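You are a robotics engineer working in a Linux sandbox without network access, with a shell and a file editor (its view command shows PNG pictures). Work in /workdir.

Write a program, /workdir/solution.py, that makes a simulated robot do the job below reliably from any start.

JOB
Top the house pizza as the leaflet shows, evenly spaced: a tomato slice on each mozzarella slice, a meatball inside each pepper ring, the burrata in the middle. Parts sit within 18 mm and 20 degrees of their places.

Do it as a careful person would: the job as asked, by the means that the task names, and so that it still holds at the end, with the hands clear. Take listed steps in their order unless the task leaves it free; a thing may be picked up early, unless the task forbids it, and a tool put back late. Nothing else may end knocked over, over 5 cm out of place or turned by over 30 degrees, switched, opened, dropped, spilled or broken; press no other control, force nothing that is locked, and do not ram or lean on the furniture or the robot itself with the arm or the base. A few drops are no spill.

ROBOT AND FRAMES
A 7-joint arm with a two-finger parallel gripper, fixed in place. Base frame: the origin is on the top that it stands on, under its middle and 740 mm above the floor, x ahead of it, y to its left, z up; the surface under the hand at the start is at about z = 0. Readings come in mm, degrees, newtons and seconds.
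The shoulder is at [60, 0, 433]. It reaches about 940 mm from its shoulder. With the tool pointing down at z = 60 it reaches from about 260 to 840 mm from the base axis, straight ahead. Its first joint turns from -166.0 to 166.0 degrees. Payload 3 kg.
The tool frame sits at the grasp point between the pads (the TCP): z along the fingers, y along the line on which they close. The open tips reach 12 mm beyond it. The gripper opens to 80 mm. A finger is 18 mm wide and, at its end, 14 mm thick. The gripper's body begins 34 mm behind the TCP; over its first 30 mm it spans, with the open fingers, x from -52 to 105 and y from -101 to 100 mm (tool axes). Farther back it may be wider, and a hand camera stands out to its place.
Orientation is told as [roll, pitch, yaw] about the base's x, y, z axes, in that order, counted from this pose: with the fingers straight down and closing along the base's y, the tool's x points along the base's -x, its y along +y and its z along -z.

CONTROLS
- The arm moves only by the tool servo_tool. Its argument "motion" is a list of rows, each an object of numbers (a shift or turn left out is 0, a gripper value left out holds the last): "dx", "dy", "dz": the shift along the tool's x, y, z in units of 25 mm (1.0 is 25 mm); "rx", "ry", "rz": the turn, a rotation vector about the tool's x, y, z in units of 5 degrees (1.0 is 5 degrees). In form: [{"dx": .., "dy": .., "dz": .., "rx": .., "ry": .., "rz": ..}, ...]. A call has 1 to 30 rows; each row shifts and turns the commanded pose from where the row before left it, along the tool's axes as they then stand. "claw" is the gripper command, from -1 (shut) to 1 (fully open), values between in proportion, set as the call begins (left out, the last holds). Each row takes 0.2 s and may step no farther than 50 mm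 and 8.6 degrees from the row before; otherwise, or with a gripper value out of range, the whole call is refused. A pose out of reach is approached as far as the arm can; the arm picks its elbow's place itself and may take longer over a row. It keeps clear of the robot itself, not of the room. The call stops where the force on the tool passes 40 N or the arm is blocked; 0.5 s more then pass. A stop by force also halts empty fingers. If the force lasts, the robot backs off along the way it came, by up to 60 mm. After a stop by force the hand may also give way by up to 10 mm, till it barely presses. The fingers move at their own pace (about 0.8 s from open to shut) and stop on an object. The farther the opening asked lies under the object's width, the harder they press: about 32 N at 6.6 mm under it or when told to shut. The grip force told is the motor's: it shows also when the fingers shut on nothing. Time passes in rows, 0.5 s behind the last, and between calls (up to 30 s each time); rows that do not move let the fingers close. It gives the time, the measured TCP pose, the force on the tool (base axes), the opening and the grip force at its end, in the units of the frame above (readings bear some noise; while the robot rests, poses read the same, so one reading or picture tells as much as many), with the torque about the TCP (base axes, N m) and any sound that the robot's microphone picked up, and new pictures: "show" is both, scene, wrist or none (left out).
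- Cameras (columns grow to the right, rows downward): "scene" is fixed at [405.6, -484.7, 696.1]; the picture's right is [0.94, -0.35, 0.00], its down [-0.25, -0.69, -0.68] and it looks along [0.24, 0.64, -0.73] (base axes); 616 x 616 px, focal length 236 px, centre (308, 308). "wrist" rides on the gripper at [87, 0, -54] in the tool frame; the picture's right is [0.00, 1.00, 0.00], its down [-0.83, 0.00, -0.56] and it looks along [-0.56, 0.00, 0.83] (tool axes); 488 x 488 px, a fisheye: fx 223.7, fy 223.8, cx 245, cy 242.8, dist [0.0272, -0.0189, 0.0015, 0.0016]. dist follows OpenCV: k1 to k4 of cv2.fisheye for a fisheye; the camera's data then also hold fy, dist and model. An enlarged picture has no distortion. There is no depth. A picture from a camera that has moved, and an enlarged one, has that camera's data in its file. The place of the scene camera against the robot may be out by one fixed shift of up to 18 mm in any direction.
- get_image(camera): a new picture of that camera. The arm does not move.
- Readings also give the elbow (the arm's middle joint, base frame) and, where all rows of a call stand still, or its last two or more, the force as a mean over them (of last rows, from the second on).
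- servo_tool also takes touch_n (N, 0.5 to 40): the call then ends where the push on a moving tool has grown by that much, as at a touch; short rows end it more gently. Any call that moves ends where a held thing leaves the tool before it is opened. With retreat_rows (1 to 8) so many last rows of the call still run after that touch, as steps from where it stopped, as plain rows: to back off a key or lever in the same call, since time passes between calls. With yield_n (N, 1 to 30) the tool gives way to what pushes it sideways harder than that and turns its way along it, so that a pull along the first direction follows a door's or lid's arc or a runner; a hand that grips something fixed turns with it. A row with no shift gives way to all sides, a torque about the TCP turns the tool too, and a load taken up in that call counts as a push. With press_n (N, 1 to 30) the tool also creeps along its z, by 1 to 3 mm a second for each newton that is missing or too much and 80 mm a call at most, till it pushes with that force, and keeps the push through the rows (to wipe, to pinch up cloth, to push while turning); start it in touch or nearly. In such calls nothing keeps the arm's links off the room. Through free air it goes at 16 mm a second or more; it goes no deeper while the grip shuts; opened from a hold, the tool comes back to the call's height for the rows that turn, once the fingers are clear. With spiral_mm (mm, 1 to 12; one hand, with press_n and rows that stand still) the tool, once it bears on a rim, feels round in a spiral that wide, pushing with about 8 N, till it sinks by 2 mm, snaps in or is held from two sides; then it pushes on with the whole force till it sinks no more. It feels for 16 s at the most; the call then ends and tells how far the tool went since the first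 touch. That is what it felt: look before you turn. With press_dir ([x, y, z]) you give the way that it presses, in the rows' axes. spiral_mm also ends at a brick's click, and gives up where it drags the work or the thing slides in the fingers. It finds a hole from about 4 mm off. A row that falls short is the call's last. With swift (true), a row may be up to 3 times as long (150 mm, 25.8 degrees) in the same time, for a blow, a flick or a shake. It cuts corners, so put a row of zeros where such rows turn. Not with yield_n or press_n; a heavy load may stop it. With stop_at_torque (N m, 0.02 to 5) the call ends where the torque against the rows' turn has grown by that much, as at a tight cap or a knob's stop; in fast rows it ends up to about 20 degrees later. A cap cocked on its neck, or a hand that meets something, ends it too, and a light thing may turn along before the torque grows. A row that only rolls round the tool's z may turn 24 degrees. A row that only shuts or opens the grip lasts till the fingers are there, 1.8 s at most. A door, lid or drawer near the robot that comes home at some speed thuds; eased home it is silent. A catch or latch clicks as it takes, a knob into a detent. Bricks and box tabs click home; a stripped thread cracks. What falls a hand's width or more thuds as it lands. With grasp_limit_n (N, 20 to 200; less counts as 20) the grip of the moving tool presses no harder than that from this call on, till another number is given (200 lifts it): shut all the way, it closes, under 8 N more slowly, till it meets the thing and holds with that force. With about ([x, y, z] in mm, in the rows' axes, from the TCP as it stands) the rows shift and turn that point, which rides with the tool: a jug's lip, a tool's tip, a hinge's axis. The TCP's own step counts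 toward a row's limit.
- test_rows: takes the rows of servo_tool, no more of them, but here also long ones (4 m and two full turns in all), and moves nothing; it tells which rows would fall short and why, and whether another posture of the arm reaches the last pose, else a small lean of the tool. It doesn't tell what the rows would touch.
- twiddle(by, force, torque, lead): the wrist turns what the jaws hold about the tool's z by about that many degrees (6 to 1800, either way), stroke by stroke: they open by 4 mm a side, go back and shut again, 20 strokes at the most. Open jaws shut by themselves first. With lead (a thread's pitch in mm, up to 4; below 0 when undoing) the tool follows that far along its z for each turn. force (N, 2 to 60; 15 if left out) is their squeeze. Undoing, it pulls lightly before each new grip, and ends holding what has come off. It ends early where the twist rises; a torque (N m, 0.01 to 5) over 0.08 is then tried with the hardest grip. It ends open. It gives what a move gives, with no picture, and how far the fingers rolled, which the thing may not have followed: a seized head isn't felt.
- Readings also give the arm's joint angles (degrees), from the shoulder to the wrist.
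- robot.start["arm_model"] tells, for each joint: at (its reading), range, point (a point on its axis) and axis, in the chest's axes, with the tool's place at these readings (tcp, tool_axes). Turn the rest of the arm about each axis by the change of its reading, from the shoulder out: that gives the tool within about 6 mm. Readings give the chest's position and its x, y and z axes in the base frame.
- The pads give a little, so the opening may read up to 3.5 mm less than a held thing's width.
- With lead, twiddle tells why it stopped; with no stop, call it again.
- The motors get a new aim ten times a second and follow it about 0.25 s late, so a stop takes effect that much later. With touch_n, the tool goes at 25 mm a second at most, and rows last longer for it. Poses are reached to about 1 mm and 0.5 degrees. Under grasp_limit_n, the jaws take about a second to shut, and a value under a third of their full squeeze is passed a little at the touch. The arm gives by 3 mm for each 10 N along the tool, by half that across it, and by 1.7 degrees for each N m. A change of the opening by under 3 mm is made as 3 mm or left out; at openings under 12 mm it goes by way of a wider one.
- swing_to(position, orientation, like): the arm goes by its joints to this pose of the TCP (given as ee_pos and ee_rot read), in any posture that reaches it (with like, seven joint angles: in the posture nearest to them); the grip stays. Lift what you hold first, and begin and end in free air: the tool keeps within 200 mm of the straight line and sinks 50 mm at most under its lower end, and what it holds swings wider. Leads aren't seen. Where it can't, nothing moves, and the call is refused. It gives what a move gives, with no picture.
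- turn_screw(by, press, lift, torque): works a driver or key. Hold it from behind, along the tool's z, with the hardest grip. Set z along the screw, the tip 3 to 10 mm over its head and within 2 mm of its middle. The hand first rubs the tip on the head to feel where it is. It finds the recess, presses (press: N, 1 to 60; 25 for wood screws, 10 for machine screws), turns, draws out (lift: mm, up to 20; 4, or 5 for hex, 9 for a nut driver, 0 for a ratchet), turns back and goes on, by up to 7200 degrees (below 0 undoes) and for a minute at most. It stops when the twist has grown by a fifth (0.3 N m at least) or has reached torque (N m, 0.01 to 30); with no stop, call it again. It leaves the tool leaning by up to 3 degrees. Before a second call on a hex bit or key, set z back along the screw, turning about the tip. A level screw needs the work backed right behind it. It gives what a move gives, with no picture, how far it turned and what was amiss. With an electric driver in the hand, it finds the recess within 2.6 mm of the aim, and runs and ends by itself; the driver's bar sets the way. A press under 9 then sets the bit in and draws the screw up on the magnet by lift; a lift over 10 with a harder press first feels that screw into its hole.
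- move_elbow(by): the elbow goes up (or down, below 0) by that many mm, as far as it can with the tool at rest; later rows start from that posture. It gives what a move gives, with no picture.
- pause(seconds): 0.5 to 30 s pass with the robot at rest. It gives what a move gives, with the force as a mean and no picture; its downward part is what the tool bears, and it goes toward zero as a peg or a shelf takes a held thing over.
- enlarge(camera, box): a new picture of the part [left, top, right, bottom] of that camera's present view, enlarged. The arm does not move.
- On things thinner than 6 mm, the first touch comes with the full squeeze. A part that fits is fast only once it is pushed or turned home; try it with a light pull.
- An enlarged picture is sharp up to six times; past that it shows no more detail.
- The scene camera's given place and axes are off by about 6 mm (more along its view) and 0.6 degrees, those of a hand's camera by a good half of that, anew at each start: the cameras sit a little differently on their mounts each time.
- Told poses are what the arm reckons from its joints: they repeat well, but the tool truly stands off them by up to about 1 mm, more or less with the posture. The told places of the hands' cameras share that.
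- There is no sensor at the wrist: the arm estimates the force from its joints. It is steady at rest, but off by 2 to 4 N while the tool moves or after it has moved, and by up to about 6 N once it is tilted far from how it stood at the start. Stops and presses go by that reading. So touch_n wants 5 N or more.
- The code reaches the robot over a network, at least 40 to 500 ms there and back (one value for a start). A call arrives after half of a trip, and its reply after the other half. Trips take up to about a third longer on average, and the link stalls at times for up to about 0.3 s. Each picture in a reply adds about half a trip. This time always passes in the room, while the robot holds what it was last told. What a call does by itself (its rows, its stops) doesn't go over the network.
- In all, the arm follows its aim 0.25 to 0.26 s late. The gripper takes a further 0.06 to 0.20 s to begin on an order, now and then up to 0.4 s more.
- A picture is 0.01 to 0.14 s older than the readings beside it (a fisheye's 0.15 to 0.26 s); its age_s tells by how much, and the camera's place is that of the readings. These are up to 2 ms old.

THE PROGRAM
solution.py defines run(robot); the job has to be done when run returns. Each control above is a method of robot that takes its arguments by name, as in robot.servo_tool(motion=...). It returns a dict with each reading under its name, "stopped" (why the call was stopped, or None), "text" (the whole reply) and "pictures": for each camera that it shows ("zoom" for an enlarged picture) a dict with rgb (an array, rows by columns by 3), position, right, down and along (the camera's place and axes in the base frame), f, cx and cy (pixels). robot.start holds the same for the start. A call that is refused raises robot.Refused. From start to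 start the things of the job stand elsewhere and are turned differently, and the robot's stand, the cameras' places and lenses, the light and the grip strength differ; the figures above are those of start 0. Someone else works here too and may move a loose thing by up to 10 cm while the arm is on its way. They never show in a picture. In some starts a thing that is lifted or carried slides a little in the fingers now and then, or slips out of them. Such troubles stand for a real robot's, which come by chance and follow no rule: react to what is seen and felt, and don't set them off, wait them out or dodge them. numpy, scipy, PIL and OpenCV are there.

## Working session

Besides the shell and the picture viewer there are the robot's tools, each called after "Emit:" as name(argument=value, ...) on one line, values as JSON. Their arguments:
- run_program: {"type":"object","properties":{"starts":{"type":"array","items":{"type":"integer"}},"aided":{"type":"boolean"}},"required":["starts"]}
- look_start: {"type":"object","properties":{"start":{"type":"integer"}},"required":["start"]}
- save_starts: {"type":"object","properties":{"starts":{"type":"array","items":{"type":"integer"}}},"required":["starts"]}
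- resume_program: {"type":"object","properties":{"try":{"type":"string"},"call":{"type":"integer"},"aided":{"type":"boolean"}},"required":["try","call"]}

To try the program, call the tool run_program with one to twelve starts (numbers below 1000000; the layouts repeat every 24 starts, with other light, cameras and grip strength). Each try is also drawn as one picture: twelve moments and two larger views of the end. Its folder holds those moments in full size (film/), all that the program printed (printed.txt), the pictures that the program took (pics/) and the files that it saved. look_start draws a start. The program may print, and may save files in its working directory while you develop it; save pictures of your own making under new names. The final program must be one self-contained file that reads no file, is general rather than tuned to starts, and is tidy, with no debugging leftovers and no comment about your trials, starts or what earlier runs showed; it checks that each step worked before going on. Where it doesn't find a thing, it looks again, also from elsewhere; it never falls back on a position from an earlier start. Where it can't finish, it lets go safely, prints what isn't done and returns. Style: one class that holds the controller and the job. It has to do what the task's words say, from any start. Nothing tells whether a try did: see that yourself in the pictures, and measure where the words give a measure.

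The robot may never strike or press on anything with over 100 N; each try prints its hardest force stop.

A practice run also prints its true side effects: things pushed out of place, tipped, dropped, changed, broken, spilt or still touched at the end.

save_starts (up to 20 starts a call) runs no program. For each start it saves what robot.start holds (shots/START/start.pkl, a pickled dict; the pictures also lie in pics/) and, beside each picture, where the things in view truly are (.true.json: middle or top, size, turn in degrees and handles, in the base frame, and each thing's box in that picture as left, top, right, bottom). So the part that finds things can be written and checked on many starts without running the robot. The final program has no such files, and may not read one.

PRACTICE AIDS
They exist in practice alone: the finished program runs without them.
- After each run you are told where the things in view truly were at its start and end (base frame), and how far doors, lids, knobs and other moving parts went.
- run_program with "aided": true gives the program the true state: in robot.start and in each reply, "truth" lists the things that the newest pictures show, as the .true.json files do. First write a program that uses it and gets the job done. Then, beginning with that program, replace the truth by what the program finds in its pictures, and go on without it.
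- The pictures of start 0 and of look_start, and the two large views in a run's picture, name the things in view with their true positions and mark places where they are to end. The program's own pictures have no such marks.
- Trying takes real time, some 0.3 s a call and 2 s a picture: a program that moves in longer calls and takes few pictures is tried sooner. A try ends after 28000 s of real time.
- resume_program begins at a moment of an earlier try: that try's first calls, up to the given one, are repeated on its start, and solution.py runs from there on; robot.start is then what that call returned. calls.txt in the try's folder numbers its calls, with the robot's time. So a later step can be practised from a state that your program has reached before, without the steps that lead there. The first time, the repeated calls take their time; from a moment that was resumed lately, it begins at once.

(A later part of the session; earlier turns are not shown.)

```bash
cd /workdir; ls -la . dev runs; cat dev/build.sh; cat dev/p_head.py; cat dev/p_stub.py; cat dev/p_tail.py; cat dev/p_log.py
```

```text
.:
total 76
drwxr-xr-x  8 agent agent  4096 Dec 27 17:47 .
drwxr-xr-x 22 root  root   4096 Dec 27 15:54 ..
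drwxr-xr-x  2 agent agent  4096 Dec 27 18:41 __pycache__
drwxr-xr-x  2 agent agent  4096 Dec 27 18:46 dev
drwxr-xr-x  2 agent agent  4096 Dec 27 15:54 pics
drwxr-xr-x 27 agent agent  4096 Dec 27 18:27 runs
drwxr-xr-x 36 agent agent  4096 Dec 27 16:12 shots
-rw-r--r--  1 agent agent 41876 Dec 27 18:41 solution.py
drwxr-xr-x  3 agent agent  4096 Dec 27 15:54 start0

dev:
total 20588
drwxr-xr-x 2 agent agent    4096 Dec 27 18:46 .
drwxr-xr-x 8 agent agent    4096 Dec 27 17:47 ..
-rw-r--r-- 1 agent agent    1498 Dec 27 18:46 bench.py
-rwxr-xr-x 1 agent agent     413 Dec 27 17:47 build.sh
-rw-r--r-- 1 agent agent    1506 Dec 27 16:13 cam.py
-rw-r--r-- 1 agent agent    2781 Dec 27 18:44 colours.py
-rw-r--r-- 1 agent agent     406 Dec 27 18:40 data.py
-rw-r--r-- 1 agent agent    2283 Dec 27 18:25 fake.py
-rw-r--r-- 1 agent agent     445 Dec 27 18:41 fk.sh
-rw-r--r-- 1 agent agent    1500 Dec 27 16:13 head.py
-rw-r--r-- 1 agent agent 3323656 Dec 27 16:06 leaflet.png
-rw-r--r-- 1 agent agent 1271294 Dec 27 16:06 leaflet_plan.png
-rw-r--r-- 1 agent agent   72307 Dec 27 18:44 m.png
-rw-r--r-- 1 agent agent     518 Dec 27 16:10 mont.py
-rw-r--r-- 1 agent agent    2909 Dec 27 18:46 p_head.py
-rw-r--r-- 1 agent agent   14886 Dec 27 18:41 p_job.py
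-rw-r--r-- 1 agent agent    3299 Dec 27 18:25 p_log.py
-rw-r--r-- 1 agent agent   17623 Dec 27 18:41 p_motion.py
-rw-r--r-- 1 agent agent    9127 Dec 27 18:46 p_see.py
-rw-r--r-- 1 agent agent    3265 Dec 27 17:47 p_stub.py
-rw-r--r-- 1 agent agent      47 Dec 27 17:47 p_tail.py
-rw-r--r-- 1 agent agent     907 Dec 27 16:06 rect.py
-rw-r--r-- 1 agent agent    1219 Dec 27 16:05 sheet.py
-rw-r--r-- 1 agent agent 4512040 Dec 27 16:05 sheet_scene0.png
-rw-r--r-- 1 agent agent 4402908 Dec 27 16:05 sheet_scene1.png
-rw-r--r-- 1 agent agent 3661519 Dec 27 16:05 sheet_wrist0.png
-rw-r--r-- 1 agent agent 3672955 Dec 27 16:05 sheet_wrist1.png
-rw-r--r-- 1 agent agent     603 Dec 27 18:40 show.py
-rw-r--r-- 1 agent agent     348 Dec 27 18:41 sub.py
-rw-r--r-- 1 agent agent    1086 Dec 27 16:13 t1.py
-rw-r--r-- 1 agent agent    1281 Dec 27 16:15 t2.py
-rw-r--r-- 1 agent agent     815 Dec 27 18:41 t3.py
-rw-r--r-- 1 agent agent    1830 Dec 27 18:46 t4.py
-rw-r--r-- 1 agent agent    1026 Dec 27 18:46 t5.py
-rw-r--r-- 1 agent agent     601 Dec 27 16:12 tr.py
-rw-r--r-- 1 agent agent    1025 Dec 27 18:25 truths.py

runs:
total 108
drwxr-xr-x 27 agent agent 4096 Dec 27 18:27 .
drwxr-xr-x  8 agent agent 4096 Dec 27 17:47 ..
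drwxr-xr-x  3 agent agent 4096 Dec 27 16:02 002_start1
drwxr-xr-x  4 agent agent 4096 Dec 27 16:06 004_start5
drwxr-xr-x  4 agent agent 4096 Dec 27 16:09 005_start0
drwxr-xr-x  4 agent agent 4096 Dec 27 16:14 007_start0
drwxr-xr-x  4 agent agent 4096 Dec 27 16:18 008_start21
drwxr-xr-x  4 agent agent 4096 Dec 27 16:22 009_start21
drwxr-xr-x  4 agent agent 4096 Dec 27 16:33 010_start21
drwxr-xr-x  4 agent agent 4096 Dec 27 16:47 011_start21
drwxr-xr-x  4 agent agent 4096 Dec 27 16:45 011_start45
drwxr-xr-x  4 agent agent 4096 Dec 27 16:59 012_start45
drwxr-xr-x  4 agent agent 4096 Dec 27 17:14 013_start45
drwxr-xr-x  4 agent agent 4096 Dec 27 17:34 014_start45
drwxr-xr-x  4 agent agent 4096 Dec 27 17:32 014_start69
drwxr-xr-x  4 agent agent 4096 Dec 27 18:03 015_start1
drwxr-xr-x  4 agent agent 4096 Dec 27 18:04 015_start4
drwxr-xr-x  4 agent agent 4096 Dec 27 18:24 016_start10
drwxr-xr-x  4 agent agent 4096 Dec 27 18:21 016_start14
drwxr-xr-x  4 agent agent 4096 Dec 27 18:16 016_start22
drwxr-xr-x  4 agent agent 4096 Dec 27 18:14 016_start5
drwxr-xr-x  4 agent agent 4096 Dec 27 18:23 016_start8
drwxr-xr-x  4 agent agent 4096 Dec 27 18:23 016_start9
drwxr-xr-x  4 agent agent 4096 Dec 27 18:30 017_start29
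drwxr-xr-x  4 agent agent 4096 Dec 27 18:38 017_start38
drwxr-xr-x  4 agent agent 4096 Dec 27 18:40 017_start46
drwxr-xr-x  4 agent agent 4096 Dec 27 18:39 017_start69
#!/bin/bash
cd /workdir
case $1 in
 stub) cat dev/p_head.py dev/p_motion.py dev/p_stub.py dev/p_job.py dev/p_log.py dev/p_tail.py > solution.py;;
 log) cat dev/p_head.py dev/p_motion.py dev/p_see.py dev/p_job.py dev/p_log.py dev/p_tail.py > solution.py;;
 final) cat dev/p_head.py dev/p_motion.py dev/p_see.py dev/p_job.py dev/p_tail.py > solution.py;;
esac
python3 -m py_compile solution.py && wc -l solution.py
"""Tops the house pizza in the leaflet's order: burrata, mozzarella, rings, tomatoes, meatballs.

Lengths are in mm and angles in degrees, in the robot's base frame. A pose is the array
(x, y, z, yaw, lean, cant): the tool points down, is turned by yaw, leans about its closing
axis so that the hand camera rises, and cants so that one finger is lower than the other.
"""
from collections import namedtuple
from types import SimpleNamespace

import cv2
import numpy as np
from scipy import ndimage, optimize
from scipy.spatial.transform import Rotation

# radius, height: the topping's size; tips: how high over its foot the fingertips take it;
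# grip: the opening that holds it without harm; ball: it is rounded, not a slice.
Kind = namedtuple("Kind", "radius height tips grip ball colour")
KINDS = {
    "burrata": Kind(25.0, 43.0, 11.0, 44.0, True, "white"),
    "mozzarella": Kind(27.0, 12.0, 2.0, 49.5, False, "white"),
    "ring": Kind(26.0, 13.0, 2.5, 46.0, False, "yellow"),
    "tomato": Kind(22.0, 10.0, 1.8, 39.5, False, "red"),
    "meatball": Kind(16.0, 27.0, 9.0, 26.5, True, "brown"),
}

# The leaflet's steps: the topping, and its places' bearings from the plan's top (None: the middle).
STEPS = {"burrata": (None,), "mozzarella": (0, 120, 240), "ring": (60, 180, 300),
         "tomato": (0, 120, 240), "meatball": (60, 180, 300)}
BENEATH = {"tomato": "mozzarella", "meatball": "ring"}
PLAN_RADIUS, PLACE_TOLERANCE, STACK_TOLERANCE = 72.0, 9.0, 9.0

BOARD_HALF, BOARD_TOP = np.array([330.0, 155.0]), 12.0
PAN_RADIUS, SAUCE_RADIUS, SAUCE_TOP, CRUST_TOP = 137.0, 107.0, 23.0, 29.0
SHEET_WIDTH, SHEET_LENGTH, SHEET_SLOPE, STAND_DEPTH = 420.0, 297.0, 63.0, 193.0

# The robot: its mounting plate, its arm in the plane of the elbow, and its hand.
PLATE_LOW, PLATE_HIGH = np.array([-220.0, -128.0, 60.0]), np.array([150.0, 222.0, 100.0])
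SHOULDER = np.array([60.0, 0.0, 433.0])
UPPER_ARM, FOREARM, WRIST_BACK, WRIST_ASIDE, WRIST_BULGE = 326.6, 392.8, 207.0, 88.0, 82.0
WRIST_SPAN, YAW_SPAN, FOREARM_SKEW, MOST_BEND_BACK = (238.0, 712.0), (-104.0, 196.0), 12.1, 30.0
TIP, HALF_PAD, CAMERA = 12.0, 9.0, np.array([87.0, 0.0, -54.0])
TOOL_DOWN, UP = np.diag([-1.0, 1.0, -1.0]), np.array([0.0, 0.0, 1.0])
HOVER, SURVEY_HEIGHT = 85.0, 390.0
FINGER_ROW, CELL, SEARCH_MARGIN = 0.22, 2.5, 300.0
MOST_MOVES, MOST_SETBACKS = 90, 30


class Setback(Exception):
    """A step did not work out, and the job looks again before it goes on."""


class PizzaTopper:
    """The controller and the job."""

    def __init__(self, robot):
        self.robot = robot
        self.reading = robot.start
        self.board = None
        self.pizza = None
        self.leaflet = None
        self.plan_top = 0.0
        self.things = []
        self.held = None
        self.failed_poses = []
        self.colour_cast = np.zeros(3, np.float32)
        self.mount_error = np.zeros(6)
        self.shell = self.hand_shell()

    # ---------------------------------------------------------------- seeing (truth stub)

    def in_sight(self, eyes, points):
        line = points + np.linspace(0.02, 1, 25).reshape((-1,) + (1,) * max(eyes.ndim, points.ndim)) * (eyes - points)
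        return np.minimum(self.plate_distance(line), self.leaflet_distance(line)).min(0) > 0

    def new_thing(self, kind, centre):
        height, up = self.resting(kind, centre)
        return SimpleNamespace(kind=kind, centre=np.r_[centre[:2], height], up=up, tries=0, sightings=[])

    def take_view(self):
        self.servo([{}], show="wrist")
        return self.reading

    def find_board(self):
        for bearing in (None, 40, 0, 70):
            if bearing is not None:
                self.travel(self.survey_pose(SHOULDER + 420 * self.heading(bearing), bearing))
            view = self.take_view()
            for t in view["truth"]:
                if t["name"] == "topping board":
                    self.board = SimpleNamespace(centre=np.r_[t["centre"][:2], 0.0], yaw=t["yaw"])
                    return
        raise Setback("no board")

    def map_out(self, views):
        for view in views:
            self.absorb(view)
        if self.leaflet is not None:
            self.plan_top = self.bearing(self.leaflet.foot, self.pizza)

    def look(self):
        self.absorb(self.take_view())

    def absorb(self, view):
        NAME = {"mozzarella slice": "mozzarella", "vine tomato slice": "tomato", "yellow pepper ring": "ring", "beef meatball": "meatball", "burrata": "burrata"}
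        for t in view["truth"]:
            if t["name"] == "sauced pizza":
                self.pizza = np.r_[t["centre"][:2], 0.0]
            if "leaflet" in t["name"]:
                back = self.heading(t["yaw"] + 90)
                self.leaflet = SimpleNamespace(foot=np.r_[t["centre"][:2], 0.0] - back * 96.5, axes=np.c_[self.heading(t["yaw"]), back, UP])
        position, axes = self.tool_frame()
        seen = []
        for t in view["truth"]:
            if t["name"] in NAME:
                kind, centre = NAME[t["name"]], np.array(t["centre"], float)
                if self.held is not None and np.linalg.norm(position + axes @ self.held.offset - centre) < 25:
                    continue
                old = self.nearest(kind, centre, 10)
                new = self.new_thing(kind, centre)
                if old is None:
                    self.things.append(new)
                else:
                    old.centre, old.up = new.centre, new.up
                seen.append(old or new)
        eye = position + axes @ CAMERA
        self.things = [t for t in self.things if any(t is s for s in seen) or self.apart(t.centre, eye) > 100
                       or not self.in_sight(eye, t.centre)]

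    def check_hold(self):
        view = self.take_view()
        position, axes = self.tool_frame()
        expected = position + axes @ self.held.offset
        ok = any(np.linalg.norm(np.array(t.get("centre", [0, 0, -999])) - expected) < 16 for t in view["truth"])
        if not ok:
            kind, self.held = self.held.kind, None
            self.set_opening(80)
            self.absorb(view)
            raise Setback(f"the {kind} is not in the hand")
        self.absorb(view)


def run(robot):
    PizzaTopper(robot).run()


import json, time, sys, functools
_LOG = open("log.txt", "w")
_META = open("meta.jsonl", "w")
def _fmt(v):
    if isinstance(v, np.ndarray): return str(np.round(v, 1).tolist()) if v.size < 8 else "arr"
    if isinstance(v, SimpleNamespace): return f"<{getattr(v,'kind','')} {_fmt(getattr(v,'centre',getattr(v,'point',None)))}>"
    if isinstance(v, (list, tuple)): return "(" + ", ".join(_fmt(x) for x in v[:4]) + ")"
    if isinstance(v, float): return f"{v:.1f}"
    if isinstance(v, dict): return "{}"
    return str(v)[:60]
def L(*a):
    print(*a, file=_LOG, flush=True)
_STACK = []
def _trace(name):
    f = getattr(PizzaTopper, name)
    @functools.wraps(f)
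    def g(self, *a, **k):
        t = time.process_time(); _STACK.append(name)
        if name in ("pick", "put", "survey", "look_at"): L(" " * len(_STACK) + f"> {name} {_fmt(a)} t={self.reading['time_s']}")
        try:
            r = f(self, *a, **k)
        except Exception as e:
            L(" " * len(_STACK) + f"! {name} {type(e).__name__} {e}"); raise
        finally:
            _STACK.pop()
        if name in ("plan_grasp", "plan_release", "route", "lower", "check_hold", "set_opening", "wait"):
            R = self.reading
            L(" " * len(_STACK) + f"  {name} {_fmt(a)} -> {_fmt(r)} cpu={time.process_time()-t:.1f}" + (f" w={R['width']} g={R['grasp_force']} F={R['contact_force']}" if name in ("lower", "check_hold", "set_opening", "wait") else "") + (f" j={np.round(R['joint angles']).astype(int).tolist()}" if name == "lower" else ""))
        return r
    setattr(PizzaTopper, name, g)
for _n in ("pick", "put", "survey", "look_at", "plan_grasp", "plan_release", "route", "lower", "check_hold", "set_opening", "wait", "find_board", "look"):
    _trace(_n)
_servo = PizzaTopper.servo
_COUNT = [0]
def _servo2(self, rows, **o):
    r = _servo(self, rows, **o); R = self.reading
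    if r and "in row 1: the held" not in r or abs(R["joint angles"][2]) > 45: L("      stop:", r[:90], _fmt(self.pose()), R["joint angles"], R["contact_force"])
    if "heard" in R["text"] or "sound" in R["text"]: L("      SOUND:", [l for l in R["text"].split("\n") if "heard" in l or "sound" in l])
    if o.get("show"):
        h = self.held
        print(json.dumps(dict(n=_COUNT[0], tag="/".join(_STACK), t=R["time_s"], ee_pos=R["ee_pos"], ee_rot=R["ee_rot"], width=R["width"], force=R["grasp_force"], truth=R.get("truth"),
              held=None if h is None else dict(kind=h.kind, offset=h.offset.tolist(), up=h.up.tolist()))), file=_META, flush=True)
        L("      picture", _COUNT[0], "/".join(_STACK), _fmt(self.pose()))
        _COUNT[0] += 1
    return r
PizzaTopper.servo = _servo2
_straighten = PizzaTopper.straighten_arm
def _straighten2(self):
    a = self.reading; _straighten(self); b = self.reading
    if a is not b: L("      straighten", np.round(a["joint angles"]).astype(int).tolist(), "->", np.round(b["joint angles"]).astype(int).tolist(), _fmt(self.pose()), b["stopped"], round(b["time_s"] - a["time_s"], 1), round(float(np.linalg.norm(np.subtract(a["ee_pos"], b["ee_pos"]))), 1))
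PizzaTopper.straighten_arm = _straighten2
import builtins
_said = []
def print(*a, **k):
    if "file" not in k:
        L("PRINT", *a); _said.append(a)
        if _said.count(a) > 2: return
    builtins.print(*a, **k)
```

```bash
cd /workdir; cat dev/p_motion.py
```

```text
    # ---------------------------------------------------------------- geometry

    @staticmethod
    def heading(angle):
        """The level unit vector of a bearing."""
        angle = np.radians(angle)
        return np.stack([np.cos(angle), np.sin(angle), np.zeros_like(angle)], -1)

    @staticmethod
    def wrap(angle, period=360.0):
        return (angle + period / 2) % period - period / 2

    @staticmethod
    def unit(vectors):
        return vectors / np.maximum(np.linalg.norm(vectors, axis=-1, keepdims=True), 1e-9)

    @staticmethod
    def apart(points, other):
        """The level distance between points."""
        return np.hypot(points[..., 0] - other[..., 0], points[..., 1] - other[..., 1])

    @staticmethod
    def bearing(points, origin=SHOULDER):
        return np.degrees(np.arctan2(points[..., 1] - origin[1], points[..., 0] - origin[0]))

    @staticmethod
    def combinations(*choices):
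        """One array for each list of choices, which together run through all combinations."""
        return [grid.ravel().astype(float) for grid in np.meshgrid(*choices, indexing="ij")]

    @staticmethod
    def axes(poses):
        """The tool's axes (as columns) at one pose or at many."""
        return Rotation.from_euler("ZYX", poses[..., -3:], degrees=True).as_matrix() @ TOOL_DOWN

    def tool_frame(self):
        turn = Rotation.from_euler("xyz", self.reading["ee_rot"], degrees=True)
        return np.array(self.reading["ee_pos"], float), turn.as_matrix() @ TOOL_DOWN

    def wrist_yaw(self, yaw, position):
        """The same yaw, counted within the last joint's range at that position."""
        middle = self.bearing(position) + np.mean(YAW_SPAN)
        return middle + self.wrap(yaw - middle)

    def pose(self):
        position, axes = self.tool_frame()
        yaw, lean, cant = Rotation.from_matrix(axes @ TOOL_DOWN).as_euler("ZYX", degrees=True)
        return np.r_[position, self.wrist_yaw(yaw, position), lean, cant]

    def poses_for(self, targets, in_tool, angles):
        """The poses with these angles that bring a point of the tool frame to the targets."""
        positions = targets - self.axes(angles) @ in_tool
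        return np.c_[positions, self.wrist_yaw(angles[:, 0], positions), angles[:, 1:]]

    @staticmethod
    def level_angles(up):
        """The lean and the cant at which a direction of the tool frame points straight up."""
        return np.degrees(np.arcsin(np.clip(up[..., 0], -1, 1))), np.degrees(np.arctan2(up[..., 1], -up[..., 2]))

    def backed_off(self, poses, distance):
        """The poses drawn back along the fingers."""
        drawn = poses.copy()
        drawn[..., :3] -= self.axes(poses)[..., 2] * distance
        return drawn

    @staticmethod
    def box_distance(*excesses):
        """The signed distance to a box, from how far each coordinate exceeds it."""
        outside = np.sqrt(sum(np.maximum(excess, 0) ** 2 for excess in excesses))
        return outside + np.minimum(np.max(excesses, axis=0), 0)

    def off_board(self, points):
        """How far points lie outside the board's outline (below 0 inside)."""
        offset = points - self.board.centre
        return self.box_distance(*(np.abs(offset @ self.heading(self.board.yaw + turn)) - half
                                   for turn, half in zip((0, 90), BOARD_HALF)))

    def cylinder_distance(self, points, middle, radius, top):
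        return self.box_distance(self.apart(points, middle) - radius, points[..., 2] - top)

    def plate_distance(self, points):
        """The distance to the robot's own plate and foot."""
        excess = np.moveaxis(np.maximum(PLATE_LOW - points, points - PLATE_HIGH), -1, 0)
        return np.minimum(self.box_distance(*excess), self.cylinder_distance(points, SHOULDER, 85, 500))

    def leaflet_distance(self, points):
        """The distance to the wedge that the sheet and its stand fill."""
        if self.leaflet is None:
            return np.full(points.shape[:-1], 1e3)
        along, back, up = np.moveaxis((points - self.leaflet.foot) @ self.leaflet.axes, -1, 0)
        run, rise, _ = self.heading(SHEET_SLOPE)
        side = np.max([up * run - back * rise, -back, up - SHEET_LENGTH * rise, back - STAND_DEPTH], axis=0)
        return self.box_distance(side, np.abs(along) - SHEET_WIDTH / 2)

    def outline(self, kind, up=UP):
        """Points on the surface of a topping, from its middle."""
        size = KINDS[kind]
        if size.ball:
            level, angle = self.combinations(np.sin(np.radians(range(-75, 76, 15))), range(0, 360, 15))
            radius = size.radius * np.sqrt(1 - level ** 2)
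            height = np.clip(level * size.radius, -size.height / 2, size.height / 2)
        else:
            height, angle = self.combinations((-size.height / 2, size.height / 2), range(0, 360, 10))
            radius = np.full(len(angle), size.radius)
        points = radius[:, None] * self.heading(angle) + height[:, None] * UP
        return Rotation.from_rotvec(np.cross(UP, up)).apply(points)

    def resting(self, kind, point):
        """The height of a topping's middle where it lies, and its own up direction."""
        size = KINDS[kind]
        if self.pizza is not None and self.apart(point, self.pizza) < PAN_RADIUS:
            floor = SAUCE_TOP
            for other in self.things:
                if kind == "tomato" and other.kind == "mozzarella" and self.apart(point, other.centre) < 25:
                    floor = SAUCE_TOP + KINDS[other.kind].height
            return floor + size.height / 2, UP
        outside = self.off_board(point)
        if not 0 < outside < size.radius - 1.5:
            return BOARD_TOP * (outside <= 0) + size.height / 2, UP
        downhill = self.unit(np.r_[self.off_board(point + np.eye(3)[:2]) - outside, 0])
        tilt = np.arctan2(BOARD_TOP, outside + size.radius - 4)
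        height = size.radius * np.sin(tilt) + size.height / 2 * np.cos(tilt) - 0.5
        return height, UP * np.cos(tilt) + downhill * np.sin(tilt)

    # ---------------------------------------------------------------- clearance

    @staticmethod
    def box_points(xs, ys, zs, spacing):
        """Points on the faces of a box."""
        lines = [np.linspace(a, b, int(np.ceil((b - a) / spacing)) + 1) for a, b in (xs, ys, zs)]
        grid = np.stack(np.meshgrid(*lines, indexing="ij"), -1)
        outer = np.ones(grid.shape[:3], bool)
        outer[1:-1, 1:-1, 1:-1] = False
        return grid[outer]

    def hand_shell(self):
        """Points on the hand's body, rear block, camera and flange, in the tool frame."""
        body = self.box_points((-29, 29), (-102, 102), (-116, -35), 21)
        body[:, 0] *= np.interp(body[:, 2], (-116, -35), (1.0, 0.66))
        block = self.box_points((-52, -29), (-24, 24), (-84, -46), 24)
        camera = [(x, y, z) for y in (-14, 0, 14)
                  for x, z in ((75, -63), (94, -51), (109, -72), (89, -85), (55, -80))]
        flange = self.box_points((-44, 44), (-90, 90), (-170, -116), 45)
        return np.vstack([body, block, camera, flange])

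    def hand_points(self, opening):
        """Points on the shell and on the fingers at this opening."""
        finger = np.vstack([self.box_points((-HALF_PAD, HALF_PAD), (0, 14), (-6, TIP), 9),
                            self.box_points((-10, 10), (6, 26), (-34, -22), 20)])
        finger[:, 1] += opening / 2
        return np.vstack([self.shell, finger, finger * [1, -1, 1]])

    def arm_gap(self, poses):
        """How far the poses lie within the arm's range, with the forearm off the leaflet.

        The forearm bulges to its left at the wrist, and the elbow may swivel a little either way.
        """
        pointing = self.axes(poses)[..., 2]
        left = self.unit(np.cross(self.heading(self.bearing(poses)), pointing))
        outward = np.cross(pointing, left)
        cos, sin, _ = self.heading(np.array([0.0, -15.0, 15.0])).T[..., None, None]
        wrist = poses[:, :3] - WRIST_BACK * pointing - WRIST_ASIDE * (cos * outward + sin * left)
        span = np.linalg.norm(wrist[0] - SHOULDER, axis=-1, keepdims=True)
        line = (wrist[0] - SHOULDER) / span
        along = (UPPER_ARM ** 2 - FOREARM ** 2 + span ** 2) / (2 * span)
        aside = np.sqrt(np.maximum(UPPER_ARM ** 2 - along ** 2, 0))
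        elbow = SHOULDER + along * line + aside * (cos * self.unit(UP - line * line[:, 2:]) - sin * left)
        forearm = np.linspace(wrist, elbow, 6)
        bulge = forearm[:3] + WRIST_BULGE * (cos * left - sin * outward)
        roll = Rotation.from_rotvec(FOREARM_SKEW * self.heading(self.bearing(poses) + 90), degrees=True)
        roll_axis = roll.apply(self.unit(wrist[0] - elbow[0]))
        bend = np.degrees(np.arccos(np.clip(np.sum(roll_axis * pointing, -1), -1, 1)))
        bend_back = np.where(np.sum(roll_axis * outward, -1) < 0, bend, 0)
        yaw = poses[:, 3] - self.bearing(poses)
        margin = np.min([span[:, 0] - WRIST_SPAN[0], WRIST_SPAN[1] - span[:, 0], MOST_BEND_BACK - bend_back,
                         yaw - YAW_SPAN[0], YAW_SPAN[1] - yaw], axis=0)
        return np.min([3 * margin, self.leaflet_distance(forearm).min((0, 1)) - 65,
                       self.leaflet_distance(bulge).min((0, 1)) - 52], axis=0)

    def ground_gap(self, points):
        """How far points stay off the table, the board and the pizza."""
        height = points[..., 2]
        gaps = [height]
        if self.board is not None:
            gaps.append(self.box_distance(self.off_board(points) - 1, height - BOARD_TOP))
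        if self.pizza is not None:
            radius = self.apart(points, self.pizza)
            gaps.append(self.box_distance(np.maximum(radius - PAN_RADIUS - 1, SAUCE_RADIUS - radius),
                                          height - CRUST_TOP))
            gaps.append(self.box_distance(radius - PAN_RADIUS, height - SAUCE_TOP))
        return np.min(gaps, axis=0)

    def obstacle_gap(self, points, ignore):
        """How far points stay off the plate, the leaflet and the toppings, beyond a margin."""
        gaps = np.minimum(self.plate_distance(points) - 8, self.leaflet_distance(points) - 10)
        low = points[..., 2] < 100
        near = points[low]
        for thing in self.things:
            if not any(thing is other for other in ignore):
                size = KINDS[thing.kind]
                top = thing.centre[2] + size.height / 2 + size.radius * np.hypot(*thing.up[:2])
                gaps[low] = np.minimum(gaps[low], self.cylinder_distance(near, thing.centre, size.radius, top) - 1)
        return gaps

    def clearance(self, poses, opening, ignore=(), load=np.empty((0, 3))):
        """For each pose, the room that arm, hand and load have (below 0: not enough)."""
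        hand = self.hand_points(opening)
        points = poses[:, None, :3] + np.vstack([hand, load]) @ self.axes(poses).transpose(0, 2, 1)
        ground = self.ground_gap(points)
        return np.min([self.obstacle_gap(points, ignore).min(1), self.arm_gap(poses),
                       20 * (ground[:, :len(hand)].min(1) - 1), 20 * (ground.min(1) + 2)], axis=0)

    def best_pose(self, poses, costs, opening, ignore=(), load=np.empty((0, 3)), approach=(0, 25, HOVER)):
        """The cost and the index of the cheapest pose with room to come and go; (inf, None) if none has."""
        for failed in self.failed_poses:
            costs = costs + 15 * np.all(np.abs(poses - failed) < (12, 12, 12, 25, 6, 6), axis=1)
        order = np.argsort(costs)
        order = order[np.isfinite(costs[order]) & (self.arm_gap(poses[order]) >= 0)]
        best = (np.inf, None)
        for first in range(0, len(order), 50):
            batch = order[first:first + 50]
            if costs[batch[0]] >= best[0]:
                break
            room = np.full(len(batch), np.inf)
            for distance in approach:
                free = room >= 0
                if free.any():
                    drawn = self.backed_off(poses[batch[free]], distance)
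                    room[free] = np.minimum(room[free], self.clearance(drawn, opening, ignore, load))
            totals = np.where(room >= 0, costs[batch] + 3 * np.maximum(7 - room, 0), np.inf)
            if totals.min() < best[0]:
                best = (totals.min(), batch[totals.argmin()])
        return best

    # ---------------------------------------------------------------- moving

    @staticmethod
    def subdivide(waypoints, shift, turn):
        """Poses along a path, at most that shift and that turn apart."""
        poses = [waypoints[0]]
        for start, end in zip(waypoints, waypoints[1:]):
            change = end - start
            count = max(np.linalg.norm(change[:3]) / shift, np.linalg.norm(change[3:]) / turn, 1)
            poses += list(np.linspace(start, end, int(np.ceil(count)) + 1)[1:])
        return np.array(poses)

    def rows_to(self, poses):
        """The servo rows that lead from the measured pose through these poses."""
        position, axes = self.tool_frame()
        rows = []
        for pose in poses:
            target = self.axes(pose)
            shift = axes.T @ (pose[:3] - position) / 25
            turn = Rotation.from_matrix(axes.T @ target).as_rotvec(degrees=True) / 5
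            rows.append(dict(zip(("dx", "dy", "dz", "rx", "ry", "rz"), map(float, [*shift, *turn]))))
            position, axes = pose[:3], target
        return rows

    def servo(self, rows, **options):
        self.reading = self.robot.servo_tool(motion=rows, **options)
        return self.reading["stopped"] or ""

    def wait(self, seconds):
        self.reading = self.robot.pause(seconds=seconds)

    def set_opening(self, opening):
        self.servo([{}], claw=float(np.clip(opening / 40 - 1, -1, 1)))

    def move(self, goal, step=40.0, touch=None):
        """Goes straight to the goal, and tells whether it got there without meeting anything."""
        options = {} if touch is None else {"touch_n": touch}
        for _ in range(8):
            poses = self.subdivide([self.pose(), goal], step, 7.0)[1:]
            stopped = self.servo(self.rows_to(poses[:30]), **options)
            if "left the tool" in stopped:
                self.check_hold()
            elif stopped or len(poses) <= 30:
                break
        return np.linalg.norm(self.pose()[:3] - goal[:3]) < (2.5 if stopped else 5.0)

    def route(self, start, goal):
        """The waypoints of a clear path, as direct and as low as can be."""
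        load = np.empty((0, 3)) if self.held is None else self.held.outline

        def room(poses):
            return self.clearance(poses, self.reading["width"], load=load).min()

        needed = np.clip(room(np.array([start, goal])) - 2, -30, 8)
        detours = [(0, [start, goal])]
        for lift in (0, 40, 100, 200, 300):
            for aside in (0, 70, 150, 250):
                for angle in range(0, 360 if aside else 1, 45):
                    for share in (0.5, 0.0, 1.0):
                        via = np.r_[(start + goal)[:3] / 2 + aside * self.heading(angle) + lift * UP,
                                    start[3:] + share * (goal[3:] - start[3:])]
                        detours.append((aside + 1.5 * lift + 30 * (share != 0.5) + 1, [start, via, goal]))
            raised = [np.r_[end[:2], max(end[2], min(start[2], goal[2]) + lift), end[3:]] for end in (start, goal)]
            detours.append((1.5 * lift + 20, [start, *raised, goal]))
        for _, path in sorted(detours, key=lambda detour: detour[0]):
            if room(self.subdivide(path, 120, 60)) >= needed and room(self.subdivide(path, 15, 7)) >= needed:
                return path[1:]
        self.failed_poses.append(goal)
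        raise Setback("there is no clear path")

    def travel(self, goal):
        """Goes to the goal by a clear path, in legs short enough to keep the arm's posture."""
        start = self.pose()
        for waypoint in self.subdivide([start] + self.route(start, goal), 300, 55)[1:]:
            arrived = self.move(waypoint, step=40.0 if self.held is None else 28.0)
            self.straighten_arm()
            if not arrived and not self.move(waypoint, step=10.0, touch=10):
                self.failed_poses.append(goal)
                raise Setback(f"the arm did not arrive ({self.reading['stopped']})")

    def straighten_arm(self):
        """Brings elbow and wrist back into the arm's upright plane, with the tool in place."""
        joints, pose = self.reading["joint angles"], self.pose()
        if max(abs(joints[2]), abs(joints[4]) - 0.8 * np.hypot(*pose[4:])) > 25:
            bearing = self.bearing(pose)
            upright = [bearing, joints[1], 0, joints[3], 0, joints[5], bearing - pose[3]]
            try:
                self.reading = self.robot.swing_to(position=self.reading["ee_pos"], orientation=self.reading["ee_rot"],
                                                   like=list(map(float, upright)))
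            except self.robot.Refused:
                self.reading = self.robot.move_elbow(by=200)

    def lower(self, goal):
        """Goes down along the fingers, ever more gently; gives how far short a touch stopped it."""
        if self.move(self.backed_off(goal, 50), 25.0) and self.move(self.backed_off(goal, 12), 4.0, touch=8):
            self.move(goal, 1.5, touch=7)
        return np.linalg.norm(self.pose()[:3] - goal[:3])

    def withdraw(self):
        """Draws the hand back along its fingers if it is among the toppings."""
        pose = self.pose()
        if pose[2] < HOVER:
            self.move(self.backed_off(pose, min(HOVER, HOVER + 25 - pose[2])), 12.0)
```

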